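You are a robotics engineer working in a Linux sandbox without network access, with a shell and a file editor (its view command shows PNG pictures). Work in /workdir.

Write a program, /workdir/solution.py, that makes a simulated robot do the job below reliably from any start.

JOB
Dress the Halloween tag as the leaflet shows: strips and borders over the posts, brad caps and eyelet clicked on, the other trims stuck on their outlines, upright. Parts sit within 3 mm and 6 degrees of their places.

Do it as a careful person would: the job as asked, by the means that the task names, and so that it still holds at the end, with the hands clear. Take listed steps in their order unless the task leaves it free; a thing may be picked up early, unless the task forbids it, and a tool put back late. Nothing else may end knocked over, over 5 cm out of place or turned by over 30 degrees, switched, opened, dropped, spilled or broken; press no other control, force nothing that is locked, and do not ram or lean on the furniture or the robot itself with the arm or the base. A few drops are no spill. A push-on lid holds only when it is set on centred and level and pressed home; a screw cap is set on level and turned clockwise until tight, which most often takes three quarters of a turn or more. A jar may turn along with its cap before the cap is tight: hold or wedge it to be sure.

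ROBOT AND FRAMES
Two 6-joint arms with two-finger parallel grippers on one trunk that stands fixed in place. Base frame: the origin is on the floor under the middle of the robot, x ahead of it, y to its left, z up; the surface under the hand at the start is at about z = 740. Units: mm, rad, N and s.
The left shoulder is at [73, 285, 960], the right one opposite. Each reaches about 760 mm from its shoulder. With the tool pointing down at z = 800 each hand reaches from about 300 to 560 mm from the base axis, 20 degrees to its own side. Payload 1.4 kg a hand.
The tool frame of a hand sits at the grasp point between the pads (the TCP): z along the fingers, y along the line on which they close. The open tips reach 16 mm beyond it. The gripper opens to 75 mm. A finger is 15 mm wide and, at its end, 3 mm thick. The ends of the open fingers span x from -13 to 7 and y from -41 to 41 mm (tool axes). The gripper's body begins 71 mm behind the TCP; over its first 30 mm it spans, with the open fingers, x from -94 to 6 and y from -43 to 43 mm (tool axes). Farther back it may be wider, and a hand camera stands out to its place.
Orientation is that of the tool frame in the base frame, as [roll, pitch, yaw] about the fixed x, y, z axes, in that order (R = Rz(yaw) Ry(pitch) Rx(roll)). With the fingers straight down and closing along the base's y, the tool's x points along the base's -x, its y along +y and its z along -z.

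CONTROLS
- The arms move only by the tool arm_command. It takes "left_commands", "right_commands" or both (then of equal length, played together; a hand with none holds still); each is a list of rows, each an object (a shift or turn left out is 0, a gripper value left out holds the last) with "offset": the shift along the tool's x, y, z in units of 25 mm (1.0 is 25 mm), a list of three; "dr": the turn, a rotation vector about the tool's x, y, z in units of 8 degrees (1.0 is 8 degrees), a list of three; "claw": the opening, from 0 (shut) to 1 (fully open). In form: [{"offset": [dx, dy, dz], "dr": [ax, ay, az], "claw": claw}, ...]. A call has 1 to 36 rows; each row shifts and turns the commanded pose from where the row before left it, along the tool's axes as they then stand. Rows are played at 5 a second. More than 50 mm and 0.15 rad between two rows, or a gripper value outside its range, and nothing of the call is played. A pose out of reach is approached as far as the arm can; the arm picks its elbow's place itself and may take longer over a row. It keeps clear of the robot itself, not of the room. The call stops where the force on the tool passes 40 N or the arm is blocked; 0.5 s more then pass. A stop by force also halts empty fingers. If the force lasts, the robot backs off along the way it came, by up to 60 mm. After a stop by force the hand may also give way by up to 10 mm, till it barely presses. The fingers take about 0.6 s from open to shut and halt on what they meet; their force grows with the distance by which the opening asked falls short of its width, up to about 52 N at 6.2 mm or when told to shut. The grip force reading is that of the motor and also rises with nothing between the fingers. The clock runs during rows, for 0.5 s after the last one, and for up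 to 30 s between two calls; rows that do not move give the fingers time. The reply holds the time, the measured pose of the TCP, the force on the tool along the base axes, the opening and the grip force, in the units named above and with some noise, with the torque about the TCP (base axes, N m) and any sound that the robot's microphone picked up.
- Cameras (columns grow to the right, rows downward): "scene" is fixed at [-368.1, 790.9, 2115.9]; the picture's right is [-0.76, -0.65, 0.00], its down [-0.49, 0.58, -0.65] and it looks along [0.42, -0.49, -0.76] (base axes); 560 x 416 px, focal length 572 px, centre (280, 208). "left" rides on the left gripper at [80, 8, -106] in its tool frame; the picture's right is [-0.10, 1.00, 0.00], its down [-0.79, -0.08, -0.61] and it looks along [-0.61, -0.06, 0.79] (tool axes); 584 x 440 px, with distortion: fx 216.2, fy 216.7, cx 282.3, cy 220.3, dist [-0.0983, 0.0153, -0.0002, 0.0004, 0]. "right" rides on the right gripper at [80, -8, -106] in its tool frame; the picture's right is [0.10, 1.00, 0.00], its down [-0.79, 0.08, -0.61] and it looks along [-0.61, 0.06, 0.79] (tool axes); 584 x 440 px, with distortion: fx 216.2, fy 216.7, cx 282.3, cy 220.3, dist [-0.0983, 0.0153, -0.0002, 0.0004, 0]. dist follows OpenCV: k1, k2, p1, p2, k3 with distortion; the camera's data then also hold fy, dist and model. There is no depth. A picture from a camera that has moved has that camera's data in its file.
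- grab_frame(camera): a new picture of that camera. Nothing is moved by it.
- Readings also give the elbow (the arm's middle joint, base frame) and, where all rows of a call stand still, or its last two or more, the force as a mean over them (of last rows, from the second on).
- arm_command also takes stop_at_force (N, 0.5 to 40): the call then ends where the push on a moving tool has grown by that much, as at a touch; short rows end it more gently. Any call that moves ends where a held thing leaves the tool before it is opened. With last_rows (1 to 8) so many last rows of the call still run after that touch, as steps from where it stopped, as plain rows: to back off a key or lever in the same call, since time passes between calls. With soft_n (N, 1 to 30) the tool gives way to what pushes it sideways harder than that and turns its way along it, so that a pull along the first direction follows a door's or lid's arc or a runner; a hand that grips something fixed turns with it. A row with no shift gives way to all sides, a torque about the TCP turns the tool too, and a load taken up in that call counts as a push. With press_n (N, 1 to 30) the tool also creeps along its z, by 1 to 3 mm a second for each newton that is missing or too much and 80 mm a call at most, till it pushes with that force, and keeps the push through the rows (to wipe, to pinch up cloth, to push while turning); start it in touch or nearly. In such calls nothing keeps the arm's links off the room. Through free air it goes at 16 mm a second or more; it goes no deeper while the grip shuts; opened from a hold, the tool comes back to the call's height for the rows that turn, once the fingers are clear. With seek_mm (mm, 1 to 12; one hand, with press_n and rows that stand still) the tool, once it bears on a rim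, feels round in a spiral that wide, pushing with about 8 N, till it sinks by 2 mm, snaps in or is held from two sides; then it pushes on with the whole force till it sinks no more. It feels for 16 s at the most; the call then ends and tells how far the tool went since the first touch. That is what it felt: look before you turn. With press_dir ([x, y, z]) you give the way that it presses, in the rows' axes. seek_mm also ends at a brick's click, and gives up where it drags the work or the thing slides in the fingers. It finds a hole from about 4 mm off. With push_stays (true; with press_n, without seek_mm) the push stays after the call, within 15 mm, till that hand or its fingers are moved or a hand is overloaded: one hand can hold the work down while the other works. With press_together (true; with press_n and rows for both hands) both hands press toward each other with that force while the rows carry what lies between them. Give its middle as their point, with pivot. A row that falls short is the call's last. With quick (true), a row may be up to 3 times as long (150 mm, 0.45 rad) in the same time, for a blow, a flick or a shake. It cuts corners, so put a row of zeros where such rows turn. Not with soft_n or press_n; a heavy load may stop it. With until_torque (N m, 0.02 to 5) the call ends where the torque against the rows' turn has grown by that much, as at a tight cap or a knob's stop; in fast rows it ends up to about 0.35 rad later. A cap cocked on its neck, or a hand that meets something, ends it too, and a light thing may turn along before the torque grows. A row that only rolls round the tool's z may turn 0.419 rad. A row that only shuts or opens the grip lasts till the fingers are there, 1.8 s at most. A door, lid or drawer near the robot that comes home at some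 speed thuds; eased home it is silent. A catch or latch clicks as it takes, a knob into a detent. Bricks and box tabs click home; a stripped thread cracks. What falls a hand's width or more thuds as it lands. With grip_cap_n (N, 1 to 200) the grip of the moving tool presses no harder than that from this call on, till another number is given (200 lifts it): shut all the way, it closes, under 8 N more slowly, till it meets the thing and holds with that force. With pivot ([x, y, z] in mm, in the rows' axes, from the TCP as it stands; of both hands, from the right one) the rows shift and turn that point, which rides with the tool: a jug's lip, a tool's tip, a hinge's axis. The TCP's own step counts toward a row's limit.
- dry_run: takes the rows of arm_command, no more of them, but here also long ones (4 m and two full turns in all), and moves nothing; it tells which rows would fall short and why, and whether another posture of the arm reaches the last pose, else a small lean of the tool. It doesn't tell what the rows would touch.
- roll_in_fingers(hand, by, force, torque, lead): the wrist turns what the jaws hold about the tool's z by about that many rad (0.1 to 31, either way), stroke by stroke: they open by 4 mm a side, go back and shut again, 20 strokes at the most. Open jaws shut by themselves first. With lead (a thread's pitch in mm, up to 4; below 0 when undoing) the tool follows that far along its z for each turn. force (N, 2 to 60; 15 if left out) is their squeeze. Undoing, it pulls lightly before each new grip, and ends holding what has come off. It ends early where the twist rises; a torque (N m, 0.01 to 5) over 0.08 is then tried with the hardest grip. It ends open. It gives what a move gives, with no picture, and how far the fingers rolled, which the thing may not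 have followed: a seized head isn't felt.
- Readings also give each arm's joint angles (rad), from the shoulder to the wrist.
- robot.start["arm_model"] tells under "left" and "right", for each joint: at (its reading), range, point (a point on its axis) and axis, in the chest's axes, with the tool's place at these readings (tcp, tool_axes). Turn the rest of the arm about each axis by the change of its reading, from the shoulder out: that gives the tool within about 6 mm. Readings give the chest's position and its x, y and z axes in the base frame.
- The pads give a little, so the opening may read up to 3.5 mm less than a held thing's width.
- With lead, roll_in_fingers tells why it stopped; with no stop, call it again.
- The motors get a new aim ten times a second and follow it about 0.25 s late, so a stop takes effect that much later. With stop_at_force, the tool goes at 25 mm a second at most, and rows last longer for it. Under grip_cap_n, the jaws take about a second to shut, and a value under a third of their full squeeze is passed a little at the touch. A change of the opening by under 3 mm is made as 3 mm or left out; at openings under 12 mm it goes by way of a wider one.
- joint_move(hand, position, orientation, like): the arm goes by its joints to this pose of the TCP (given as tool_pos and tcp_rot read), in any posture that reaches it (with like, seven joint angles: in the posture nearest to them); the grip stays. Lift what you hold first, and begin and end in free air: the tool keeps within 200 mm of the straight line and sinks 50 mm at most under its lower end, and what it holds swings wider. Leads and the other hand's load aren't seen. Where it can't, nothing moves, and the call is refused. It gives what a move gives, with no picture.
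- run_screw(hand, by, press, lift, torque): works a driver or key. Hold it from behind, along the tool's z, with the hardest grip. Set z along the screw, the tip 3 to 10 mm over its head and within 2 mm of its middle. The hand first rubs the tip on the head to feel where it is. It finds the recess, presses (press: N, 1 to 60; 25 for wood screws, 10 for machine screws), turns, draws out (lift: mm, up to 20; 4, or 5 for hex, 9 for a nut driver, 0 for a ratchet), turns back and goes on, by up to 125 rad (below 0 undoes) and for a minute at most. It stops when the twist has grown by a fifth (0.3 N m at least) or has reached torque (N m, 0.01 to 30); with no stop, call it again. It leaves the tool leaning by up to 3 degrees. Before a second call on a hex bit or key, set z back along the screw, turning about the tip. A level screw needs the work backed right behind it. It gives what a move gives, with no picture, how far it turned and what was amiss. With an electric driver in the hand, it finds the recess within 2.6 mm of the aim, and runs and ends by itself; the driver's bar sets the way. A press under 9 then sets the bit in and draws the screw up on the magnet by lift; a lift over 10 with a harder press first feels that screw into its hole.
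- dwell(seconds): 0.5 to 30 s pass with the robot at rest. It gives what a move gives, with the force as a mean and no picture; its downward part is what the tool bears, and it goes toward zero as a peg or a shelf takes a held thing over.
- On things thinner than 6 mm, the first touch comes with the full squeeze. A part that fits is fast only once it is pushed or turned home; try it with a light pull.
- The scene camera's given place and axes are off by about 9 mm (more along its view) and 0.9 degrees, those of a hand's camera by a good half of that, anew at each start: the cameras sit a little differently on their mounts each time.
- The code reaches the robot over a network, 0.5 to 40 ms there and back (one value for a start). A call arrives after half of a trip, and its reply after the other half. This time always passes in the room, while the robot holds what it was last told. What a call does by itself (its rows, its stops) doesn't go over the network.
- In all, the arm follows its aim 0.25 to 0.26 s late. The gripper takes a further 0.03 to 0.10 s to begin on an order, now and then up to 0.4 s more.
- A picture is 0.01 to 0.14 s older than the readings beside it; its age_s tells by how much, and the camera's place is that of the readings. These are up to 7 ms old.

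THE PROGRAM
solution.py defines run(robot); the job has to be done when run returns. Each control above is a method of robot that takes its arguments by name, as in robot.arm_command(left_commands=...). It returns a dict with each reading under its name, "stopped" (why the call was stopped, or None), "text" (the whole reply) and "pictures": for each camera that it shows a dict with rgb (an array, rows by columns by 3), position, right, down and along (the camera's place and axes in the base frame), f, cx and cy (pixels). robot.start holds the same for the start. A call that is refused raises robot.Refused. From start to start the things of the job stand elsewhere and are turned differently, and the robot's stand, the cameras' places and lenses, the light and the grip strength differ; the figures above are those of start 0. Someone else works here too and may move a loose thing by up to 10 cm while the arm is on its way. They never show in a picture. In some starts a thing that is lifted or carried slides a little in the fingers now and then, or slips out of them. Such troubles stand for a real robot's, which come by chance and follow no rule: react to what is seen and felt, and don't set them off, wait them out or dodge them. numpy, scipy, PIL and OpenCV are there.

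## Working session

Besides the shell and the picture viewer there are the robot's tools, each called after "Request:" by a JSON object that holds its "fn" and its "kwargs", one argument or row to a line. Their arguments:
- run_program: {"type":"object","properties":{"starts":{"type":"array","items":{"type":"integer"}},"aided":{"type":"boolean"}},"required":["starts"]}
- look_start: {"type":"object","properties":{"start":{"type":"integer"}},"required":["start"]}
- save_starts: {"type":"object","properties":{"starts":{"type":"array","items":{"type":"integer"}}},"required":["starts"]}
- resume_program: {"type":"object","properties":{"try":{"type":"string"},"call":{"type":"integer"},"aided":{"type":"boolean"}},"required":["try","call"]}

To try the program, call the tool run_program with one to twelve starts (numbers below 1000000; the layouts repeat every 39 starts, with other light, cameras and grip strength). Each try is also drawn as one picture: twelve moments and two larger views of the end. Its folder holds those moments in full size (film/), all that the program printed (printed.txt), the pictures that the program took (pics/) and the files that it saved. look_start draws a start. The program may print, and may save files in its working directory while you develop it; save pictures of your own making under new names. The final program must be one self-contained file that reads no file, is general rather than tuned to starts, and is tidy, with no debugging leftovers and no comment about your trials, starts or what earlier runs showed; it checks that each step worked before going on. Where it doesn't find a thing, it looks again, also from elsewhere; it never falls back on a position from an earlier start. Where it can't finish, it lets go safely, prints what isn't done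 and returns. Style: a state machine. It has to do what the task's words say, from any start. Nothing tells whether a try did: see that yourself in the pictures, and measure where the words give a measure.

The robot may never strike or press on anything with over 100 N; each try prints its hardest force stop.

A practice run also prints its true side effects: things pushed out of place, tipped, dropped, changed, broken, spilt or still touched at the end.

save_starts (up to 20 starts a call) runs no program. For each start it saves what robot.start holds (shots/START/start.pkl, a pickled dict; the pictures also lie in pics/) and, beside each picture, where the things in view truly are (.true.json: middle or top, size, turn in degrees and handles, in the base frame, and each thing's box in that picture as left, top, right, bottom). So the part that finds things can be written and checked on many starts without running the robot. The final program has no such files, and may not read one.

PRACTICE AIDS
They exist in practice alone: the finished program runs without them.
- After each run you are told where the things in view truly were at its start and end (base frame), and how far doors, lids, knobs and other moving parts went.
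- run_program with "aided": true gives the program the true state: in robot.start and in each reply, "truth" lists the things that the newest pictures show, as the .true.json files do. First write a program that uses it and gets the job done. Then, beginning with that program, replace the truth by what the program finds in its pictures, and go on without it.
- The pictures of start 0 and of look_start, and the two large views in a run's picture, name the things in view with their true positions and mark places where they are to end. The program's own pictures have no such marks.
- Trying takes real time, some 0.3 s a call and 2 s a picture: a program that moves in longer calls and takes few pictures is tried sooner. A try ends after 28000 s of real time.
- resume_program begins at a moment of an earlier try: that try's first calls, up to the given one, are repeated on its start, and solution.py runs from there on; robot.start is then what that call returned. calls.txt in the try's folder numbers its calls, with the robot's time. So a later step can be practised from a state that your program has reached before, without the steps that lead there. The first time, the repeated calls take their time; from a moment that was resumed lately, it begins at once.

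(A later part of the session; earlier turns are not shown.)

```bash
cd /workdir && cat src/f_bench.py dev/trace.py; ls runs | tail -20
```

```text
# ---------------------------------------------------------------- what lies where

STANDS = [(STRIP, 0, 105), (STRIP, 0, -105), (PUMPKINS, 100, 230), (BONES, 35, 230), (CAT, -40, 230), (BAT, -124, 230),
          (POISON, 95, -190), (VENOM, 95, -270)]
SIGHT, FAR_SIGHT = 240.0, 330.0     # how far a round part cannot be missed, and can still be told
PALE_FIXTURES = [corners for corners in FIXTURES if corners[:, 2].max() == STAND_Z] + [LEAFLET, FLOOR]


def tipped(degrees, heading=0.0):
    """The turn that leans a part's axis so far toward this heading."""
    return rot(EZ * heading) @ rot(EY * degrees * DEG)


def lean_of(pose):
    return math.acos(np.clip(pose[2, 2], -1, 1))


# How a round part may rest: its lean in degrees, the headings to try, whether it is propped on something,
# and the handicap of that guess.
RESTS = [(CAP, 0, 1, False, 0), (CAP, 180, 1, False, 0), (CAP, 90, 12, False, 0.08),
         (EYELET, 92, 24, False, 0), (EYELET, 120, 12, True, 0.12), (EYELET, 65, 12, True, 0.15),
         (EYELET, 0, 1, False, 0.2), (EYELET, 180, 1, False, 0.2),
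         *((kind, *rest) for kind in ROSETTES
           for rest in ((0, 1, False, 0), (25, 8, True, 0.06), (180, 1, False, 0.12), (90, 8, False, 0.12)))]


def sighted(eye, point, height):
    """Where the line of sight through a point has this height."""
    return eye + (point - eye) * (eye[2] - height) / (eye[2] - point[2])


def levels_along(ground, eye, point, above):
    """The levels on which a thing may lie whose middle, so far above them, is on this line of sight."""
    def near(level):
        return set(np.round(ground.height(sighted(eye, point, level + above)[:2] + ring(3, 4))).tolist())

    met = {level for level in set.union(*map(near, (TABLE_Z, BOARD_Z, STAND_Z))) if level < 15}
    return [level for level in met if level in near(level)] or sorted(met)[:1]


def settled(ground, eye, kind, pose):
    """A propped part, slid along the line of sight to where it just touches the ground."""
    steps = np.arange(-12.0, 12.5)
    shifts = steps[:, None] * unit(pose[:3, 3] - eye)
    gaps = ground.over(carry(pose, kind.filling) + shifts[:, None])
    return shifted(pose, shifts[np.argmin(abs(gaps) + 0.15 * abs(steps))])


def is_propped(pose):
    return 4 < (lean_of(pose) / DEG) % 90 < 86


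def level_spread(pose, mm, degrees, yaw=0.0):
    """Covariance of a pose in its own axes, from its scatter along and about level axes with this yaw."""
    own = np.kron(np.eye(2), pose[:3, :3].T @ rot(EZ * yaw))
    return own @ spread(mm, degrees) @ own.T


def resting_doubt(pose, sideways, propped, yaw=15.0):
    """Covariance of a thing that lies level or else is propped on something."""
    height, lean = (3.0, 20.0) if propped else (0.3, 0.5)
    return level_spread(pose, (sideways, sideways, height), (lean, lean, yaw))


@dataclass(eq=False)
class Item:
    """One part of the kit, where it was last seen."""
    kind: Kind
    pose: np.ndarray
    distance: float = math.inf                      # from how far
    placed: bool = False

    @property
    def middle(self):
        return carry(self.pose, self.kind.middle)

    def corners(self):
        return [carry(self.pose, body.corners) for body in self.kind.bodies]

    def off_sight(self, eye, point):
        """How far it lies beside the line of sight through a point."""
        return norm(np.cross(self.middle - eye, unit(point - eye)))


class Bench:
    """The parts that have been found, kept up to date from each picture."""

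    def __init__(self):
        self.items = []
        self.failed = collections.defaultdict(list)     # for each kind, the poses of the tool that did not work

    def loose(self, kind):
        return [item for item in self.items if item.kind is kind and not item.placed]

    def bodies(self, but=None):
        return FIXTURES + [corners for item in self.items if item is not but for corners in item.corners()]

    def blockers(self, but=None):
        return [(body, item.pose) for item in self.items if item is not but for body in item.kind.bodies]

    def ground(self, but=None):
        """The heights of what may bear a loose part."""
        flats = [corners for item in self.items if item is not but and not item.kind.round for corners in item.corners()]
        return Relief([corners for corners in FIXTURES if corners[:, 2].max() < POST_HEIGHT] + flats)

    def identify(self, view, ground, hue, point):
        """The round part that best explains a patch of this hue, or None."""
        eye, guesses, results = view.pose[:3, 3], [], []
        pale = PALE_FIXTURES + [corners for item in self.items if not item.kind.round for corners in item.corners()]
        for level in levels_along(ground, eye, point, 7):
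            portrait = Portrait(view, sighted(eye, point, level + 7), hue, pale)
            for kind, lean, count, propped, handicap in RESTS:
                if kind.hue == hue and portrait.share_seen > 0.85:
                    turns = [tipped(lean, 2 * math.pi * k / count) for k in range(count)]
                    share, middle, turn = max(((*portrait.match(kind, turn), turn) for turn in turns), key=first)
                    middle = sighted(eye, middle, level + ((kind.middle - kind.corners) @ turn[2]).max())
                    guesses.append((share - handicap, kind, frame(middle - turn @ kind.middle, turn), propped))
        for merit, kind, guess, propped in guesses:
            if merit > max(0.4, max(map(first, guesses)) - 0.15):
                fit = view.fit(kind.shape, guess, resting_doubt(guess, 2.0, propped), view.reach(guess, 2.0))
                if fit.score > 0.3 and merit + 0.5 * fit.score > 0.85:
                    pose = settled(ground, eye, kind, fit.pose) if propped else fit.pose
                    results.append((merit + 0.5 * fit.score, Item(kind, pose, norm(pose[:3, 3] - eye))))
        return max(results, key=first)[1] if results else None

    def notice(self, view):
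        """Take in the round parts that a picture shows anew or from nearer, and forget those that are gone."""
        eye, ground = view.pose[:3, 3], self.ground()
        known = {hue: [corners for item in self.items if item.kind.hue == hue and (item.placed or not item.kind.round)
                       for corners in item.corners()] + [LEAFLET, FLOOR] + POST_BODIES * (hue == GOLD_HUE) for hue in HUES}
        view.heed([])
        patches = view.patches(known)
        for item in [item for item in self.items if item.kind.round and not item.placed]:
            distance = norm(item.middle - eye)
            if distance < min(SIGHT, 1.2 * item.distance) and self.in_view(view, item):
                if not any(hue == item.kind.hue and item.off_sight(eye, point) < 12 for hue, point in patches):
                    self.items.remove(item)
        for hue, point in patches:
            same = [item for item in self.items if item.kind.round and item.kind.hue == hue and item.off_sight(eye, point) < 12]
            old = min(same, key=lambda item: item.off_sight(eye, point), default=None)
            if old is None and norm(point - eye) < FAR_SIGHT or old and norm(old.middle - eye) < 0.85 * old.distance:
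                view.heed(self.blockers(but=old))
                new = self.identify(view, ground, hue, point)
                if new:
                    self.enter(new, old)

    def enter(self, new, old=None):
        """Note a sighting; it stands for any loose part that was thought to be in that spot."""
        twins = [item for item in self.items if item.kind.round and norm(item.middle - new.middle) < 11]
        old = old or next(iter(twins), None)
        if old is None:
            self.items.append(new)
        elif not old.placed:
            old.kind, old.pose, old.distance = new.kind, new.pose, new.distance
            self.items = [item for item in self.items if item is old or item.placed or item not in twins]

    def in_view(self, view, item):
        view.heed(self.blockers(but=item))
        return view.sees(item.middle + at_height(ring(8, 6), 3), 2.0).all()

    def fit(self, view, item, cov, slack):
        """Fit a part that is within the slack of where it is thought to be; a small one's size tells nothing of its distance."""
        view.heed(self.blockers(but=item))
        fit = view.best_fit(item.kind.shape, item.pose, cov, view.reach(item.pose, slack))
        if item.kind.radius < 25:
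            sight, turn = unit(carry(fit.pose, item.kind.middle) - view.pose[:3, 3]), item.pose[:3, :3]
            weight = turn @ np.linalg.solve(cov[:3, :3], sight @ turn)
            fit.pose = shifted(fit.pose, sight * (weight @ (item.pose - fit.pose)[:3, 3]) / (weight @ sight))
        return fit

    def seek(self, view, item, centre):
        """The pose of a flat part that lies anyhow around this point, or None."""
        kind, eye, ground, results = item.kind, view.pose[:3, 3], self.ground(but=item), []
        view.heed(self.blockers(but=item))
        step = min(3.0 / kind.radius, 0.15)
        count = int(math.pi / step / (2 if kind in TWO_FACED else 1))
        guesses = [(item.pose, is_propped(item.pose))]
        for found in view.scan(kind.shape, centre, 115, -1.0, yaw_of(item.pose) + np.arange(-count, count + 1) * step):
            for level, propped in ((STAND_Z, False), (0, False), (BOARD_Z, False), (TABLE_Z, False), (-1, True)):
                top = sighted(eye, found[:3, 3] + EZ * kind.height, level + kind.height)
                guesses.append((flat(*top[:2], level, yaw_of(found)), propped))
        for guess, propped in guesses:
            if abs(ground.over(carry(guess, kind.filling))) < (12 if propped else 1.6):
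                fit = view.fit(kind.shape, guess, resting_doubt(guess, 3.0, propped, 4.0), view.reach(guess, 3.0))
                if fit.sure:
                    pose = settled(ground, eye, kind, fit.pose) if propped else fit.pose
                    results.append((fit.count * fit.score * (0.8 if propped else 1.0), pose))
        return max(results, key=first)[1] if results else None

    def confirm(self, view, item):
        """Find a part anew in a picture that was aimed at it; tell whether it is there."""
        item.distance = math.inf
        self.notice(view)
        if not item.kind.round:
            pose = self.seek(view, item, item.pose[:3, 3])
            item.pose = item.pose if pose is None else pose
            return pose is not None
        return item in self.items and item.distance < math.inf


# ---- development wrapper
import os,re,sys,time,pickle,builtins,traceback
np.set_printoptions(precision=1,suppress=True,linewidth=220)
LOGF=open('trace.txt','w'); VIEWS=[]; SUM=[]; T0=time.time(); CTX={}
def log(*a): builtins.print(*a,file=LOGF,flush=True)
def print(*a): log('!!',*a); SUM.append(' '.join(map(str,a))[:150])
def ytr(T):
    y=T[:3,1]; roll=math.asin(y[2]); yaw=math.atan2(-y[0],y[1]); M=(spin(2,yaw)@spin(0,roll)).T@T[:3,:3]; return '%d/%d/%d'%(round(yaw/DEG),round(math.atan2(M[0,2],-M[2,2])/DEG),round(roll/DEG))
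def six(T): return untwist(T)*(1,1,1,57.3,57.3,57.3)
class Robo:
    def __init__(s,r): s.r=r; s.start=r.start; s.Refused=r.Refused; s.n=0; s.t=0; s.truth=None
    def __getattr__(s,name):
        def call(**k):
            if time.time()-T0>LIMIT: raise TimeoutError
            s.n+=1; t=time.time(); r=getattr(s.r,name)(**k)
            if r.get('truth') and name=='grab_frame': s.truth=r['truth']
            if name in('arm_command','joint_move'):
                dt=r['t']-s.t; s.t=r['t']; h=[l for l in r['text'].splitlines() if l.startswith('heard')]
                if h or r['stopped']: log('   call',s.n,h,r['stopped'])
                if time.time()-t>25*dt+20: log('   SLOW call',s.n,'%.0f s for %.1f'%(time.time()-t,dt))
            if name=='dry_run' and 'every row is in reach' not in r['text']: log('   dry',r['text'][:300])
            return r
        return call
def wrap(cls,name,after):
    f=getattr(cls,name)
    def g(s,*a,**k):
        r=f(s,*a,**k); after(s,r,*a,**k); return r
    setattr(cls,name,g)
def truth_of(job,item):
    if not job.robot.truth or 'org' not in CTX: return ''
    T=[(norm(np.array(t['centre'])-CTX['org']-item.middle),t) for t in job.robot.truth if t['name'].split()[-1]==item.kind.name.split()[-1]]
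    if not T: return ''
    t=min(T,key=first)[1]; mid=EZ*(11 if item.kind is EYELET else item.kind.height/2)
    return 'TRUE-est %s yaw %d tilt %d'%(np.array(t['centre'])-CTX['org']-carry(item.pose,mid),t['yaw'],t['tilt'])
def after_look(job,view,*a,**k):
    VIEWS.append(dict(n=job.robot.n,side=job.arm.side,state=CTX['state'],pose=view.pose.copy(),focal=view.focal,centre=view.centre,dist=view.dist,mount=job.arm.mount(),gap=job.arm.gap,tool=job.arm.pose,anchored=view.anchored,q=job.arm.q.copy(),errors=job.arm.errors.copy(),from_base=job.arm.from_base,given_mount=job.arm.given_mount,learn=(a[0] if a else k.get('learn',True)),
        items=[(i.kind.name,i.pose.copy(),i.placed) for i in job.bench.items],held=job.hold and job.item.kind.name,fits=[]))
    log('   look #%d %s tag=%s tool %s %s'%(job.robot.n,job.arm.side[0],CTX.get('tag'),job.arm.pose[:3,3],ytr(job.arm.pose)))
wrap(Job,'look',after_look)
_st=Arm.see_tag
def see_tag(s,view,*a,**k):
    before=view.pose@inv(s.mount()); f=_st(s,view,*a,**k); d=carry(view.pose@inv(s.mount()),(0,0,TIP))-carry(before,(0,0,TIP))
    CTX['tag']=f and '%.2f/%d d%s'%(f.score,f.count,d); return f
Arm.see_tag=see_tag
def after_fit(b,f,view,item,cov,slack):
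    if VIEWS: VIEWS[-1]['fits'].append((item.kind.name,f.pose.copy(),f.score,f.count))
    log('     fit %s %.2f/%.2f/%d moved %s -> %s lean %.1f yaw %.1f'%(item.kind.name,f.score,f.weakest,f.count,f.pose[:3,3]-item.pose[:3,3],f.pose[:3,3],lean_of(f.pose)/DEG,yaw_of(f.pose)/DEG))
wrap(Bench,'fit',after_fit)
wrap(Bench,'confirm',lambda b,r,view,item:log('     confirm',r,item.kind.name,item.pose[:3,3],'lean %.0f yaw %.0f'%(lean_of(item.pose)/DEG,(math.atan2(item.pose[1,2],item.pose[0,2]) if item.kind.round else yaw_of(item.pose))/DEG),truth_of(CTX['job'],item)))
wrap(Job,'see_hold',lambda j,r,*a,**k:log('     hold',r,six(j.hold.pose)[:3],'anchors',carry(j.item.pose,j.item.kind.anchors)[:2].ravel(),'gap',j.arm.gap,truth_of(j,j.item)))
wrap(Job,'fault',lambda j,r,view,place:log('     fault',place.kind.name,r and round(r,2),truth_of(j,place.item or j.item)))
_steer=Arm.steer
def steer(s,pose,points=FINGERTIP,*a):
    n=s.robot.n; m=s.miss(pose,points); _steer(s,pose,points,*a); log('     steer %d: %s -> %s'%(s.robot.n-n,np.array(m),np.array(s.miss(pose,points))))
Arm.steer=steer
def state_wrap(name):
    f=getattr(Job,name)
    def g(j):
        CTX['state']=name; CTX['job']=j; x=''
        if name=='approach': p=j.plan; x='%s %s at %s %s gap %.0f cost %.1f to %s %s'%(j.item.kind.name,p.arm.side,p.pick.tool[:3,3],ytr(p.pick.tool),p.pick.gap,p.cost,p.place.fix.name,p.place.pose[:3,3])
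        if name in('seat','lay'): x='goal %s %s open %.0f'%(j.goal[:3,3],ytr(j.goal@inv(j.hold.pose)),j.opening)
        if name=='choose': x=' '.join('%s(%d,%d,%d)'%(i.kind.name[:3],*i.pose[:2,3],lean_of(i.pose)/DEG) for i in j.bench.items if i.kind.round and not i.placed); x=x*(x!=CTX.get('x')); CTX['x']=x or CTX.get('x')
        log('[%d t%.0f r%.0f c%.0f] %s %s'%(j.robot.n,j.robot.t,time.time()-T0,time.process_time(),name.upper(),x)); return f(j)
    setattr(Job,name,g)
MOVES=[]
_play=Arm.play
def play(s,aims,gap=None,**k):
    d=dict(n=s.robot.n,side=s.side,q0=s.q.copy(),aim0=s.aim.copy(),aims=np.array(aims),state=CTX.get('state'),gap=s.gap,t0=s.robot.t); MOVES.append(d); t=time.time()
    try: _play(s,aims,gap,**k)
    finally: d.update(q1=s.q.copy(),real=time.time()-t,t1=s.robot.t,force=s.reply[s.side+'_force'],stopped=s.reply.get('stopped'))
Arm.play=play
_choose=Job.choose
def choose(j):
    todo=[p for p in j.places if p.item is None]
    if todo and todo[0].tries>=DEVTRIES:
        print('DEV skip',todo[0].kind.name); j.places.remove(todo[0]); SKIPPED.append(todo[0].kind.name)
    return _choose(j)
Job.choose=choose; SKIPPED=[]; DEVTRIES=9
for st in State:
    if st is not State.DONE: state_wrap(st.name.lower())
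LIMIT=3800
def run(robot):
    m=re.search(r'start(\d+)',os.getcwd()); sys.path.insert(0,'/workdir/tools')
    if m:
        from lay import ORG
        CTX['org']=ORG[int(m.group(1))%39]
    job=Job(Robo(robot)); CTX['start']=int(m.group(1)) if m else 0
    if 'setup' in globals(): setup(job,CTX['start'])
    try: job.run()
    except TimeoutError: SUM.insert(0,'TIMEOUT')
    except Exception: log(traceback.format_exc()); SUM.append(traceback.format_exc()[-600:])
    finally:
        pickle.dump(VIEWS,open('views.pkl','wb')); pickle.dump(MOVES,open('moves.pkl','wb'))
        builtins.print('\n'.join([k+(' x%d'%SUM.count(k))*(SUM.count(k)>1) for k in dict.fromkeys(SUM)][:10])); builtins.print('calls %d sim %.0f real %.0f cpu %.0f'%(job.robot.n,job.robot.t,time.time()-T0,time.process_time()),'tries',[p.tries for p in job.places])
041_start432
041_start433
041_start438
041_start441
041_start445
041_start449
041_start454
041_start78
042_start468
042_start469
042_start470
042_start473
042_start475
042_start478
042_start481
042_start483
042_start486
042_start489
042_start495
042_start499
```

```bash
cd /workdir && grep -n "APPROACH cat" runs/042_start470/trace.txt | head; awk '/APPROACH cat/{f=1} f' runs/042_start470/trace.txt | head -120 | cut -c1-200
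```

```text
440:[454 t570 r1086 c26] APPROACH cat picture left at [-40.  230.   19.3] 90/0/0 gap 68 cost 5.7 to GLUE [33.  0.  0.]
500:[521 t646 r1298 c29] APPROACH cat picture left at [33.4 27.7 18.3] -90/0/0 gap 57 cost 17.2 to GLUE [33.  0.  0.]
503:[525 t659 r1316 c30] APPROACH cat picture left at [39.   7.2 25.1] -90/16/0 gap 68 cost 6.4 to GLUE [33.  0.  0.]
517:[547 t686 r1366 c31] APPROACH cat picture left at [40.2 10.5 25.3] -90/28/0 gap 68 cost 10.5 to GLUE [33.  0.  0.]
530:[566 t711 r1407 c33] APPROACH cat picture left at [40.4  9.1 24.8] 90/-8/0 gap 68 cost 10.6 to GLUE [33.  0.  0.]
544:[591 t748 r1463 c34] APPROACH cat picture right at [ 39.1 -31.2  25.9] 90/40/1 gap 68 cost 12.4 to GLUE [33.  0.  0.]
547:[596 t762 r1483 c35] APPROACH cat picture left at [39.3 19.5 23.3] 90/0/0 gap 68 cost 19.2 to GLUE [33.  0.  0.]
550:[601 t775 r1504 c36] APPROACH cat picture right at [ 38.9 -31.2  24.8] 90/39/1 gap 68 cost 12.2 to GLUE [33.  0.  0.]
[454 t570 r1086 c26] APPROACH cat picture left at [-40.  230.   19.3] 90/0/0 gap 68 cost 5.7 to GLUE [33.  0.  0.]
   look #459 l tag=None tool [-40.5 232.2  42.1] 90/0/0
     confirm True cat picture [-38.8 229.5   3.1] lean 0 yaw -0 TRUE-est [-1.2  0.5  0.4] yaw -90 tilt 0
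[459 t581 r1103 c27] GRIP 
     steer 0: [1.8 0.7] -> [1.8 0.7]
     steer 1: [0.6 1.8] -> [0.8 0.4]
   look #463 l tag=None tool [-39.  231.2  20.1] 90/0/0
     fit cat picture 0.89/0.79/184 moved [ 0.1  0.4 -0.1] -> [-38.7 229.9   3. ] lean 0.8 yaw 0.1
     steer 2: [1.7 0.8] -> [0.6 0.1]
   look #470 l tag=None tool [-36.8 231.5  43.1] 90/0/0
     fit cat picture 0.89/0.81/170 moved [-0.3 -2.1 -0.4] -> [-37.2 229.4  26.4] lean 0.6 yaw -0.6
     hold True [ 2.1  0.3 16.7] anchors [ -4.6 229.1  26.1 -36.8 262.1  26.2] gap 53.4 TRUE-est [-0.8 -0.4  0.1] yaw -91 tilt 0
[470 t594 r1125 c27] CARRY 
   look #473 l tag=0.87/277 d[-1.  -1.1 -0.2] tool [32.2  2.2 41.8] 90/0/0
     fit cat picture 0.87/0.81/167 moved [-0.1  0.   0. ] -> [31.9  0.2 25. ] lean 0.3 yaw -0.0
     hold True [ 2.1  0.4 16.7] anchors [64.5  0.2 24.9 31.9 32.9 25. ] gap 53.4 TRUE-est [-0.9  0.7  0.5] yaw -90 tilt 1
[473 t599 r1134 c27] LAY goal [33.  0.  0.] 90/1/-1 open 62
     steer 1: [1.2 2.6] -> [0.8 1.4]
     steer 1: [1.3 1.2] -> [0.4 1. ]
   look #478 l tag=0.86/271 d[-0.1 -0.  -0. ] tool [33.3  3.9 19.2] 90/1/-1
     fit cat picture 0.83/0.72/159 moved [0. 0. 0.] -> [33.1  2.   2.5] lean 0.5 yaw 0.1
     hold True [ 2.1  0.4 16.7] anchors [65.7  2.1  2.5 33.  34.7  2.7] gap 53.4 TRUE-est [-0.1 -0.   0. ] yaw -90 tilt 1
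     steer 3: [2.1 1.5] -> [0.6 0.6]
[481 t607 r1150 c28] RELEASE 
   look #483 l tag=0.86/243 d[-0.4  0.1 -0.1] tool [31.4  4.3 16.8] 90/1/0
     fit cat picture 0.86/0.73/178 moved [-0.2  2.   0.1] -> [32.8  2.   0.1] lean 0.2 yaw 0.2
     fault cat picture 0.66 TRUE-est [ 0.2  1.  -0.6] yaw -90 tilt 0
[483 t608 r1154 c28] GRIP 
     steer 4: [1.8 0. ] -> [0.7 0.4]
   look #488 l tag=0.85/240 d[-1.  -0.9 -0.2] tool [33.   5.4 16.7] 90/1/-1
     fit cat picture 0.85/0.71/176 moved [-0.   0.   0.1] -> [32.8  2.   0.1] lean 0.4 yaw 0.3
     steer 1: [1.6 0.2] -> [1.2 0.3]
   look #494 l tag=0.87/286 d[-0.6 -0.6 -0.5] tool [32.3  4.8 36.6] 90/1/0
     fit cat picture 0.84/0.82/159 moved [-0.1 -1.3 -0.3] -> [31.8  2.6 19.3] lean 1.6 yaw 0.4
     hold True [ 2.5  0.4 17.3] anchors [64.5  2.8 18.4 31.6 35.3 19.6] gap 53.0 TRUE-est [0.1 0.4 0.2] yaw -90 tilt 1
[494 t618 r1183 c28] CARRY 
   look #497 l tag=0.87/292 d[0.1 0.5 0.4] tool [32.2  4.9 41.3] 90/1/-1
     fit cat picture 0.86/0.79/163 moved [ 0. -0.  0.] -> [32.1  2.6 24. ] lean 0.6 yaw -0.0
     hold True [ 2.5  0.4 17.3] anchors [64.7  2.6 23.7 32.1 35.2 24.2] gap 53.0 TRUE-est [-0.1  0.4  0.5] yaw -90 tilt 0
[497 t621 r1190 c28] LAY goal [33.  0.  0.] 90/1/-2 open 62
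     steer 0: [1.4 1. ] -> [1.4 1. ]
     steer 0: [0.7 1. ] -> [0.7 1. ]
   look #500 l tag=0.87/271 d[-0.5 -0.4  0. ] tool [32.9  4.8 19.9] 90/1/-1
     fit cat picture 0.83/0.70/158 moved [ 0. -0.  0.] -> [32.9  2.5  2.6] lean 0.3 yaw -0.0
     hold True [ 2.5  0.4 17.3] anchors [65.5  2.5  2.5 32.9 35.1  2.7] gap 53.0 TRUE-est [ 0.1  0.5 -0.1] yaw -90 tilt 0
     steer 2: [2.5 1.6] -> [0.3 0.5]
[502 t626 r1203 c28] RELEASE 
   look #504 l tag=0.87/247 d[-0.6  0.2 -0.3] tool [32.3  4.9 18.3] 90/1/-1
     fit cat picture 0.85/0.72/175 moved [0.5 2.3 0.1] -> [33.5  2.3  0.1] lean 0.1 yaw 0.4
     fault cat picture 0.78 TRUE-est [ 0.5  0.7 -0.6] yaw -90 tilt 0
[504 t627 r1208 c29] GRIP 
     steer 4: [1.2 0.8] -> [1.2 1.7]
   look #509 l tag=0.86/245 d[-0.4 -0.7  0.3] tool [32.9  6.6 19.2] 91/1/-1
     fit cat picture 0.86/0.72/177 moved [-0.1  0.   0.1] -> [33.4  2.3  0.2] lean 0.5 yaw 0.5
     steer 4: [2.3 1.9] -> [1.2 0.9]
     steer 1: [1.4 1.6] -> [1.3 0.3]
     steer 1: [0.9 2.1] -> [1.4 0.8]
!! Setback in grip: the fingers have not closed on the cat picture
[519 t644 r1294 c29] RECOVER 
[521 t646 r1297 c29] CHOOSE 
[521 t646 r1298 c29] APPROACH cat picture left at [33.4 27.7 18.3] -90/0/0 gap 57 cost 17.2 to GLUE [33.  0.  0.]
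   look #525 l tag=0.87/195 d[1.1 0.8 0. ] tool [17.5 40.6 39.4] -89/0/-1
     confirm True cat picture [39.   8.1  7.4] lean 0 yaw 0 TRUE-est [ 1.  -5.1 -7.9] yaw -90 tilt 0
[525 t659 r1316 c30] APPROACH cat picture left at [39.   7.2 25.1] -90/16/0 gap 68 cost 6.4 to GLUE [33.  0.  0.]
   look #528 l tag=0.87/268 d[-0.7 -1.2 -0.5] tool [32.6  7.5 41.7] -90/15/-1
     confirm True cat picture [40.1  9.1  7.5] lean 0 yaw 0 TRUE-est [-0.1 -6.1 -8. ] yaw -90 tilt 0
[528 t663 r1325 c31] GRIP 
     steer 0: [0.5 2.4] -> [0.5 2.4]
     steer 2: [2.2 1.3] -> [1.  0.4]
   look #533 l tag=0.89/249 d[ 0.1 -0.1 -0.4] tool [38.9  8.6 25.7] -90/16/0
     fit cat picture 0.41/0.37/84 moved [ 2.3 -1.2  0.1] -> [42.5  7.9  7.5] lean 0.3 yaw -0.1
     steer 0: [1.4 0.8] -> [1.4 0.8]
     steer 4: [2.4 3.1] -> [0.8 2.1]
     steer 4: [0.9 3.3] -> [0.7 2.2]
!! Setback in grip: the fingers have not closed on the cat picture
[545 t684 r1361 c31] RECOVER 
[547 t686 r1365 c31] CHOOSE 
[547 t686 r1366 c31] APPROACH cat picture left at [40.2 10.5 25.3] -90/28/0 gap 68 cost 10.5 to GLUE [33.  0.  0.]
   look #550 l tag=0.88/294 d[-0.1 -0.5 -0.3] tool [37.9  8.6 49.6] -90/22/-1
     confirm True cat picture [40.3 10.1  7.7] lean 0 yaw -0 TRUE-est [-0.3 -7.1 -8.2] yaw -90 tilt 0
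[550 t689 r1373 c32] GRIP 
     steer 0: [1.2 0.6] -> [1.2 0.6]
     steer 3: [0.5 1.7] -> [0.8 0.2]
   look #556 l tag=0.86/245 d[0.8 1.5 0.2] tool [38.2 12.3 26.3] -90/28/0
     fit cat picture 0.35/0.35/72 moved [-2.  -4.1  0.4] -> [38.3  5.9  8.1] lean 0.5 yaw -0.2
     steer 4: [2.5 0.8] -> [0.9 1. ]
     steer 1: [1.6 1.6] -> [0.3 0.7]
!! Setback in grip: the fingers have not closed on the cat picture
[564 t708 r1402 c32] RECOVER 
[566 t711 r1406 c32] CHOOSE 
[566 t711 r1407 c33] APPROACH cat picture left at [40.4  9.1 24.8] 90/-8/0 gap 68 cost 10.6 to GLUE [33.  0.  0.]
   look #570 l tag=0.85/294 d[-0.6  1.3 -0.4] tool [40.1 12.9 47. ] 90/-8/1
     confirm True cat picture [38.7 -0.6  8.7] lean 1 yaw 0 TRUE-est [ 1.3  3.6 -9.2] yaw -90 tilt 0
[570 t723 r1427 c33] GRIP 
     steer 0: [0.6 0.6] -> [0.6 0.6]
     steer 0: [0.8 0.4] -> [0.8 0.4]
   look #573 l tag=0.85/247 d[ 0.  -0.   0.8] tool [38.8  0.4 26.2] 90/-7/1
     fit cat picture 0.51/0.49/104 moved [ 0.9  0.3 -0.2] -> [39.5 -0.3  8.6] lean 2.2 yaw 0.2
     steer 4: [2.2 0.4] -> [1.3 2.4]
     steer 4: [1.3 2.6] -> [1.3 1. ]
     steer 4: [1.7 1.8] -> [0.4 1.2]
!! Setback in grip: the fingers have not closed on the cat picture
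[589 t746 r1460 c34] RECOVER 
[591 t748 r1463 c34] CHOOSE 
[591 t748 r1463 c34] APPROACH cat picture right at [ 39.1 -31.2  25.9] 90/40/1 gap 68 cost 12.4 to GLUE [33.  0.  0.]
   look #596 r tag=0.83/247 d[ 0.1 -1.  -0.7] tool [ 16.2 -71.3  50.4] 90/27/2
     confirm True cat picture [39.1 -7.   5.2] lean 0 yaw -0 TRUE-est [ 0.9 10.  -5.7] yaw -90 tilt 0
[596 t762 r1483 c35] APPROACH cat picture left at [39.3 19.5 23.3] 90/0/0 gap 68 cost 19.2 to GLUE [33.  0.  0.]
   look #601 l tag=0.87/289 d[-0.6  0.3  0.2] tool [39.7 23.4 46.1] 90/0/0
     confirm True cat picture [38.7 -0.7  7.6] lean 1 yaw 0 TRUE-est [ 1.3  3.7 -8.1] yaw -90 tilt 0
[601 t775 r1504 c36] APPROACH cat picture right at [ 38.9 -31.2  24.8] 90/39/1 gap 68 cost 12.2 to GLUE [33.  0.  0.]
   look #606 r tag=0.83/249 d[-0.2 -1.3 -0.6] tool [ 20.9 -65.5  48.4] 90/27/1
     confirm True cat picture [39.6 -2.9  2.9] lean 1 yaw 1 TRUE-est [ 0.4  5.9 -3.4] yaw -90 tilt 0
[606 t789 r1527 c37] CHOOSE 
!! No cat picture is in reach; looking again.
   look #611 l tag=0.82/234 d[ 1.1  0.7 -0.1] tool [33.2 45.3 55.6] -85/5/0
     confirm True cat picture [39.3  9.1  7.9] lean 1 yaw -0 TRUE-est [ 0.7 -6.1 -8.4] yaw -90 tilt 0
[611 t802 r1549 c39] CHOOSE 
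!! DEV skip cat picture
!! No bat is in reach; looking again.
```

```bash
cd /workdir && awk '/APPROACH cat/{f=1} f' runs/042_start475/trace.txt | head -90 | cut -c1-200
```

```text
[353 t493 r853 c25] APPROACH cat picture left at [-40.  233.1  20.8] -90/34/0 gap 68 cost 10.1 to GLUE [33.  0.  0.]
   look #358 l tag=0.60/122 d[-0.5  0.1 -0.7] tool [-39.4 230.9  43.7] -90/22/0
     confirm True cat picture [-39.9 230.3   3. ] lean 1 yaw 0 TRUE-est [-0.1 -0.3  0.5] yaw -90 tilt 0
[358 t504 r866 c26] APPROACH cat picture left at [-40.1 257.5  21.1] -90/28/0 gap 68 cost 9.4 to GLUE [33.  0.  0.]
   look #361 l tag=0.57/116 d[-0.5 -0.3 -0.3] tool [-40.9 255.6  40.5] -90/22/0
     confirm True cat picture [-40.  232.1   3. ] lean 1 yaw 0 TRUE-est [-0.  -2.1  0.5] yaw -90 tilt 0
[361 t507 r870 c26] GRIP 
     steer 0: [0.4 0.5] -> [0.4 0.5]
     steer 1: [0.5 0.7] -> [0.3 0.4]
   look #365 l tag=0.54/86 d[0.1 0.1 0. ] tool [-38.4 259.4  20.8] -90/27/0
     fit cat picture 0.71/0.67/146 moved [-0.2  0.9 -0.2] -> [-40.1 233.    2.8] lean 0.7 yaw 0.3
     steer 3: [2.1 0.5] -> [0.4 0.5]
   look #373 l tag=0.54/92 d[-0.4 -0.1 -0.4] tool [-39.5 260.1  40.6] -90/27/0
     fit cat picture 0.75/0.66/147 moved [ 0.1 -2.5 -0.2] -> [-39.2 230.7  21.3] lean 0.2 yaw 0.6
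     hold True [-17.5   0.1  30.5] anchors [ -6.5 231.   21.3 -39.5 263.3  21.4] gap 53.1 TRUE-est [ 0.2 -0.7  1.2] yaw -90 tilt 0
[373 t520 r889 c26] CARRY 
   look #376 l tag=0.78/262 d[-0.7  1.   0.4] tool [35.8 31.4 44.2] -90/27/0
     fit cat picture 0.69/0.65/135 moved [-0.1 -0.  -0. ] -> [36.   1.9 24.9] lean 0.4 yaw 0.1
     fit cat picture 0.68/0.65/134 moved [-0.2 -1.3 -0.7] -> [35.9  0.7 24.2] lean 0.1 yaw -0.0
     hold True [-17.5   0.   30.5] anchors [68.6  2.  25.1 35.9 34.6 25. ] gap 53.1 TRUE-est [ 0.  -0.9 -0.4] yaw -90 tilt 1
[376 t526 r899 c27] LAY goal [33.  0.  0.] -90/27/0 open 62
     steer 1: [1.9 3.4] -> [1.2 1. ]
     steer 2: [1.9 0.6] -> [0.4 0.4]
   look #382 l tag=0.79/200 d[-0.3  0.6 -0.1] tool [34.4 30.4 20. ] -90/27/0
     fit cat picture 0.75/0.74/136 moved [ 0.2 -0.1  0.1] -> [34.6  0.8  0.8] lean 0.4 yaw 0.0
     hold True [-17.7   0.2  30.5] anchors [67.2  0.8  1.1 34.6 33.4  0.8] gap 53.1 TRUE-est [ 0.4 -0.8 -0.3] yaw -90 tilt 1
     steer 4: [1.8 0.6] -> [0.4 0.8]
[386 t536 r915 c27] RELEASE 
   look #388 l tag=0.81/198 d[-0.5  0.4 -0.1] tool [32.5 29.9 19.8] -90/27/0
     fit cat picture 0.78/0.76/151 moved [ 2.  -0.3  0.1] -> [35.  -0.3  0.1] lean 0.1 yaw 0.0
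     fault cat picture 0.66 TRUE-est [ 0.  -0.7 -0.6] yaw -90 tilt 0
[388 t536 r942 c27] GRIP 
     steer 4: [2.5 0.5] -> [3.4 1.4]
   look #393 l tag=0.81/195 d[-0.6  0.3 -0.5] tool [33.1 29.3 20.2] -91/26/0
     fit cat picture 0.77/0.77/149 moved [0.1 0.5 0.2] -> [35.   0.2  0.3] lean 0.3 yaw -0.1
   SLOW call 395 45 s for 0.9
   SLOW call 397 46 s for 1.0
     steer 4: [2.1 1. ] -> [3.3 0.2]
   SLOW call 398 39 s for 0.7
   SLOW call 399 46 s for 0.9
   SLOW call 400 47 s for 0.9
   SLOW call 402 50 s for 0.9
     steer 4: [3.7 1.5] -> [3.5 0.7]
   SLOW call 406 44 s for 0.9
   SLOW call 407 46 s for 0.9
     steer 4: [3.  2.7] -> [3.6 1.5]
   look #412 l tag=0.79/257 d[-2.7 -0.5 -1.1] tool [32.4 29.9 36.1] -91/26/-1
     fit cat picture 0.71/0.67/138 moved [-0.3 -2.8  1. ] -> [31.8 -3.  16.9] lean 0.3 yaw -0.6
     hold True [-21.   -0.1  31.8] anchors [64.5 -3.4 16.8 32.2 29.6 16.9] gap 53.0 TRUE-est [ 1.2 -1.   0.6] yaw -91 tilt 1
[412 t559 r1740 c28] CARRY 
   look #415 l tag=0.82/258 d[ 0.5 -0.4  1. ] tool [33.8 32.5 41. ] -90/26/0
     fit cat picture 0.72/0.67/141 moved [-0. -0.  0.] -> [33.6 -0.3 21.6] lean 0.3 yaw -0.3
     hold True [-21.1  -0.1  31.8] anchors [66.3 -0.5 21.7 33.8 32.3 21.7] gap 53.0 TRUE-est [ 0.4 -0.7 -0.1] yaw -90 tilt 1
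[415 t562 r1747 c28] LAY goal [33.  0.  0.] -90/26/0 open 62
     steer 1: [0.4 3.6] -> [0.7 0.6]
     steer 3: [1.  1.7] -> [0.5 0.5]
   look #422 l tag=0.81/200 d[-0.6 -0.   0. ] tool [34.7 32.8 20.4] -90/26/0
     fit cat picture 0.77/0.77/141 moved [ 0.  -0.2  0.1] -> [34.5 -0.1  1.1] lean 0.3 yaw -0.3
     hold True [-21.3  -0.1  31.7] anchors [67.1 -0.3  1.2 34.7 32.5  1.2] gap 53.0 TRUE-est [0.5 0.1 0.4] yaw -90 tilt 0
     steer 4: [1.7 0.2] -> [0.4 0.9]
[426 t573 r1777 c28] RELEASE 
   look #428 l tag=0.81/180 d[-0.3  0.6 -0.7] tool [32.1 33.2 17.5] -90/25/-1
     fit cat picture 0.77/0.76/148 moved [ 2.7  0.  -0. ] -> [35.7  0.  -0. ] lean 0.1 yaw 0.7
     fault cat picture 0.89 TRUE-est [ 0.3 -0.  -0.5] yaw -89 tilt 0
[428 t574 r1812 c28] GRIP 
     steer 4: [3.8 2. ] -> [1.7 3.7]
   look #433 l tag=0.80/188 d[0.2 0.1 0.3] tool [38.2 32.  21.7] -90/26/1
     fit cat picture 0.75/0.74/144 moved [0.  0.1 0.1] -> [35.7  0.2  0. ] lean 0.2 yaw 0.5
   SLOW call 435 46 s for 1.0
     steer 4: [2.9 3.1] -> [1.6 4. ]
     steer 4: [1.8 4.2] -> [1.8 3.4]
     steer 4: [2.3 4. ] -> [1.6 3.5]
!! Setback in grip: the fingers have not closed on the cat picture
[449 t596 r2562 c29] RECOVER 
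[451 t599 r2567 c29] CHOOSE 
!! No cat picture is in reach; looking again.
   look #454 l tag=0.81/245 d[ 0.5  1.1 -0.5] tool [-10.9  14.   46. ] -4/20/0
     confirm True cat picture [35.4  0.4 -0.1] lean 1 yaw 0 TRUE-est [ 1.5 -0.4 -0.4] yaw -89 tilt 0
[454 t606 r2578 c30] CHOOSE 
!! No cat picture is in reach; looking again.
   look #459 r tag=0.79/250 d[-0.6 -1.3  0.2] tool [-18.5  23.2  50.2] -27/20/0
     confirm True cat picture [35.7  0.1 -0.3] lean 1 yaw 0 TRUE-est [ 1.3 -0.1 -0.2] yaw -89 tilt 0
[459 t617 r2595 c31] CHOOSE 
!! DEV skip cat picture
[459 t617 r2595 c31] APPROACH bat left at [-127.9  230.    21.2] 0/34/0 gap 49 cost 6.1 to GLUE [ 48.7 -10.    5. ]
   look #464 l tag=0.67/163 d[0.9 0.2 0.6] tool [-126.8  231.6   44.1] 0/22/0
     confirm True bat [-124.2  229.4    3.1] lean 8 yaw 1 TRUE-est [0.7 0.7 0.4] yaw -90 tilt 0
[464 t626 r2609 c32] GRIP 
     steer 0: [2.  3.2] -> [2.  3.2]
     steer 3: [0.8 0.8] -> [0.4 0.2]
```

```bash
cd /workdir/tools && cat lib.py | head -40; cat m9.py; cat m8.py
```

```text
import sys,glob,pickle,time
sys.path.insert(0,'/workdir/tools')
src=''.join(open(f).read() for f in sorted(glob.glob('/workdir/src/*.py')))
open('/workdir/tmp/_lib.py','w').write(src)
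exec(compile(src,'/workdir/tmp/_lib.py','exec'))
np.set_printoptions(precision=2,suppress=True,linewidth=200)
def save(f,im): cv2.imwrite(f,np.clip(im,0,255).astype(np.uint8)[...,::-1] if im.ndim==3 else np.clip(im,0,255).astype(np.uint8))
def draw(view,items,s=3,crop=None,reach=1.5):
    im=cv2.resize(np.clip(view.rgb,0,255).astype(np.uint8),None,fx=s,fy=s,interpolation=cv2.INTER_CUBIC); allp=[]
    for shape,pose in items:
        rows=view.probes(shape,pose)
        if not len(rows): continue
        off,_,con,us=view.measure(rows,pose,reach); px=view.project(carry(pose,rows[:,:3])); allp.append(px)
        for p,o,c,u in zip(px,off,con,us):
            col=(0,255,0) if abs(o)<.8 and c>shape.contrast*.7 else (255,0,0) if u else (0,128,255)
            cv2.circle(im,tuple(int(round(v)) for v in ((p+.5)*s-.5)*4),4,col,-1,cv2.LINE_AA,2)
    if crop is not None:
        if len(crop)==2:
            c=np.concatenate(allp).mean(0) if allp else (292,150); x0=int(np.clip(c[0]-crop[0]/2,0,584-crop[0])); y0=int(np.clip(c[1]-crop[1]/2,0,440-crop[1])); crop=(x0,y0,x0+crop[0],y0+crop[1])
        im=im[crop[1]*s:crop[3]*s,crop[0]*s:crop[2]*s].copy()
    return im
def sheet(f,ims,cols):
    h=max(i.shape[0] for i in ims); w=max(i.shape[1] for i in ims); rows=-(-len(ims)//cols); M=np.zeros((rows*h,cols*w,3),np.uint8)
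    for k,i in enumerate(ims): M[k//cols*h:k//cols*h+i.shape[0],k%cols*w:k%cols*w+i.shape[1]]=np.clip(i,0,255)
    save(f,M)
def label(im,t):
    im=np.ascontiguousarray(im); cv2.putText(im,str(t),(3,13),0,.45,(0,0,0),3); cv2.putText(im,str(t),(3,13),0,.45,(0,255,255),1); return im
def given(d):
    U,_,V=np.linalg.svd(np.array([d['right'],d['down'],d['along']]).T); return frame(d['position'],U@V)
def mkview(d):
    v=View(dict(rgb=d['rgb'],f=d['focal'][0],fy=d['focal'][1],cx=d['centre'][0]+.5,cy=d['centre'][1]+.5,dist=d['dist'])); v.pose=d['pose'].copy(); return v
gam=lambda im,g=.6:255*(np.clip(im,0,255)/255.)**g
big=lambda im,s:cv2.resize(np.asarray(im,np.float32),None,fx=s,fy=s,interpolation=cv2.INTER_CUBIC)
def planeview(v,origin,a,b,ra,rb,s,step=10,g=.6,marks=True):
    """columns along a (range ra), rows along b (range rb, increasing upward)"""
    A=np.arange(ra[0],ra[1],1/s); B=np.arange(rb[1],rb[0],-1/s)
    P=np.asarray(origin,float)+A[None,:,None]*np.asarray(a,float)+B[:,None,None]*np.asarray(b,float)
    m=np.ascontiguousarray(gam(v.sample(v.project(P)),g).astype(np.uint8))
    if marks: gridon(m,ra,rb,s,step)
    return m
from rp import *
np.set_printoptions(precision=1,suppress=True,linewidth=220)
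G=[];Z=[]
for d in sorted(glob.glob('/workdir/runs/041*')+glob.glob('/workdir/runs/03[78]*')+glob.glob('/workdir/runs/040*')):
    try: M=pickle.load(open(d+'/moves.pkl','rb'))
    except Exception: continue
    for p,m in zip(M,M[1:]):
        if 'q1' not in m or p['side']!=m['side']: continue
        sg=-1 if m['side']=='left' else 1; P=lambda q:carry(links(sg,q)[0],FINGERTIP[0])
        if np.allclose(m['aims'],m['aim0']):
            G.append((m['state'],len(m['aims']),m['q0'][2],*(P(m['aim0'])-P(m['q0'])),*(P(m['q1'])-P(m['q0'])),len(p['aims']),*(P(p['q1'])-P(p['q0'])),d[-12:]+':%d'%(m['n']+1)))
        elif len(m['aims'])==1 and np.allclose(m['aims'],m['q0']): Z.append((m['q0'][2],*(P(m['aim0'])-P(m['q0'])),*(P(m['q1'])-P(m['q0']))))
for st in('grip','release'):
    A=np.array([g[1:-1] for g in G if g[0]==st]); N=[g[-1] for g in G if g[0]==st]
    for lo,hi in((0,.7),(.7,.9),(.9,1.2),(1.2,3)):
        m=(A[:,1]>=lo)&(A[:,1]<hi); a=A[m]
        print(st,'q3',lo,hi,m.sum(),'dz pct',np.percentile(a[:,7],(0,5,25,50,75,95,100)),'dxy',np.percentile(np.linalg.norm(a[:,5:7],axis=1),(50,90,100)),'corr aim %.2f prev %.2f'%(np.corrcoef(a[:,4],a[:,7])[0,1],np.corrcoef(a[:,11],a[:,7])[0,1]))
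    for k in np.argsort(-abs(A[:,7]))[:8]: print('   ',N[k],'q3 %.2f'%A[k,1],'aim-q',A[k,2:5],'moved',A[k,5:8],'prev rows',A[k,8],'prev moved',A[k,9:12])
Z=np.array(Z); print('to q',len(Z),np.percentile(Z[:,6],(0,5,25,50,75,95,100)),np.percentile(np.linalg.norm(Z[:,4:6],axis=1),(50,90,100)))
from rp import *
np.set_printoptions(precision=1,suppress=True,linewidth=220)
R=Run(sys.argv[1]); M=pickle.load(open(R.dir+'/moves.pkl','rb')); a,b=int(sys.argv[2]),int(sys.argv[3])
for m in M:
    if a<=m['n']<=b: sg=-1 if m['side']=='left' else 1; print(m['n']+1,m['state'],'gap0',m['gap'],'aim',links(sg,m['aims'][-1])[0][:3,3],'end',links(sg,m['q1'])[0][:3,3],'q3 %.2f'%m['q1'][2],'F',m['force'],m['stopped'])
```

```bash
cd /workdir && for s in 468 469 470 473 475 478 481 483 486 489 495 499; do echo "== $s"; grep "fault" runs/042_start$s/trace.txt | grep -v "strip\|border" | awk '{printf "%s:%s ", substr($2,1,3), ($3=="picture"||$3=="label"||$3=="rosette")?$4:$3}'; echo; done
```

```text
== 468
cat:0.94 cat:0.57 cat:0.77 cat:0.62 cat:0.65 cat:0.64 cat:0.52 bat:0.65 bat:0.64 bat:0.85 bat:0.35 bat:0.31 bat:0.28 poi:0.57 poi:0.68 poi:0.66 poi:0.74 
== 469
cat:0.44 cat:0.51 cat:0.51 bat:0.37 bat:0.36 bat:0.19 poi:0.86 poi:0.26 poi:0.2 poi:0.19 ven:0.65 ven:0.2 ven:0.21 ven:0.35 ora:0.25 ora:0.28 ora:0.28 pur:0.32 pur:0.33 pur:0.39 gre:0.52 gre:0.55 gre:0.49 gre:0.5 gre:0.54 
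== 470
cat:0.66 cat:0.78 poi:0.92 poi:0.23 poi:0.27 poi:0.35 ven:0.51 ven:0.57 
== 473
cat:0.48 cat:0.82 cat:0.51 cat:0.51 cat:0.51 bat:0.45 bat:0.48 bat:0.49 poi:0.86 poi:0.55 poi:0.88 poi:0.41 poi:0.41 poi:0.4 ven:0.48 ven:0.49 ven:0.5 ven:0.5 ora:0.35 ora:0.35 ora:0.36 pur:0.62 pur:0.19 pur:0.11 pur:0.14 gre:0.37 gre:0.41 gre:0.37 cat:0.65 bat:0.48 poi:0.41 ven:0.51 ora:0.31 pur:0.19 gre:0.41 cat:0.65 bat:0.47 poi:0.44 ven:0.51 ora:0.35 pur:0.17 gre:0.44 
== 475
cat:0.66 cat:0.89 bat:0.67 bat:0.68 bat:0.35 bat:0.2 bat:0.77 bat:0.29 
== 478
cat:0.43 cat:0.58 cat:0.66 cat:0.45 bat:0.21 bat:0.18 bat:0.22 poi:0.23 poi:0.22 poi:0.24 ven:0.21 ven:0.22 ven:0.22 ora:0.42 ora:0.4 ora:0.43 pur:0.52 pur:0.49 pur:0.47 pur:0.42 gre:0.18 gre:0.15 gre:0.13 cat:0.58 bat:None poi:0.31 ven:0.24 ora:0.36 pur:0.39 gre:0.11 cat:0.45 bat:0.29 poi:0.23 ven:0.22 ora:0.39 pur:0.37 gre:0.08 
== 481
cat:0.18 cat:0.18 cat:0.15 bat:None bat:0.7 bat:0.67 bat:0.61 poi:0.87 poi:0.84 poi:0.91 poi:0.57 poi:0.63 poi:0.72 poi:0.36 poi:0.35 poi:0.31 
== 483
cat:0.46 cat:0.44 cat:0.38 bat:0.53 bat:0.75 bat:0.57 bat:0.56 bat:0.56 poi:0.14 poi:0.17 poi:0.14 ven:0.37 ven:0.46 ven:0.41 ora:0.64 ora:0.51 ora:0.53 ora:0.49 pur:0.56 pur:0.17 pur:0.12 pur:0.11 gre:0.3 gre:0.34 gre:0.33 cat:0.52 bat:0.57 poi:0.25 ven:0.45 ora:0.56 pur:0.2 gre:0.32 cat:0.47 bat:0.58 poi:0.18 ven:0.41 ora:0.54 pur:0.21 gre:0.31 
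== 486
cat:0.46 cat:0.45 cat:0.43 bat:0.18 bat:0.18 bat:0.24 poi:0.08 poi:0.06 poi:0.06 ven:0.2 ven:0.23 ven:0.25 ora:0.07 ora:0.05 ora:0.06 pur:0.07 pur:0.1 pur:0.13 gre:0.13 gre:0.09 gre:0.13 
== 489
cat:0.33 cat:0.3 cat:0.3 bat:0.24 bat:0.22 bat:0.29 poi:0.59 poi:0.23 poi:0.18 poi:0.17 ven:0.19 ven:0.24 ven:0.27 ora:0.16 ora:0.23 ora:0.22 pur:0.4 pur:0.44 pur:0.47 gre:0.37 gre:0.35 gre:0.41 cat:0.25 bat:None poi:0.26 ven:0.22 ora:0.19 pur:0.43 gre:0.44 cat:0.28 bat:0.27 poi:0.2 ven:0.29 ora:0.21 pur:0.52 gre:0.43 
== 495
cat:0.3 cat:0.37 cat:0.33 bat:0.14 bat:0.21 bat:0.27 poi:0.18 poi:0.19 poi:0.18 ven:0.09 ven:0.16 ven:0.2 ora:0.33 ora:0.32 ora:0.33 pur:0.65 pur:0.09 pur:0.11 pur:0.17 gre:0.26 gre:0.27 gre:0.25 cat:0.51 bat:0.33 poi:0.14 ven:0.26 ora:0.22 pur:0.17 gre:0.29 cat:0.37 bat:0.18 poi:0.18 ven:0.29 ora:0.33 pur:0.19 gre:0.23 
== 499
cat:0.29 cat:0.19 cat:0.22 bat:0.65 bat:0.43 bat:0.49 bat:0.72 poi:0.25 poi:0.3 poi:0.27 ven:0.19 ven:0.18 ven:0.23 ora:0.33 ora:0.22 ora:0.23 pur:0.42 pur:0.46 pur:0.46 gre:0.21 gre:0.25 gre:0.27 
```

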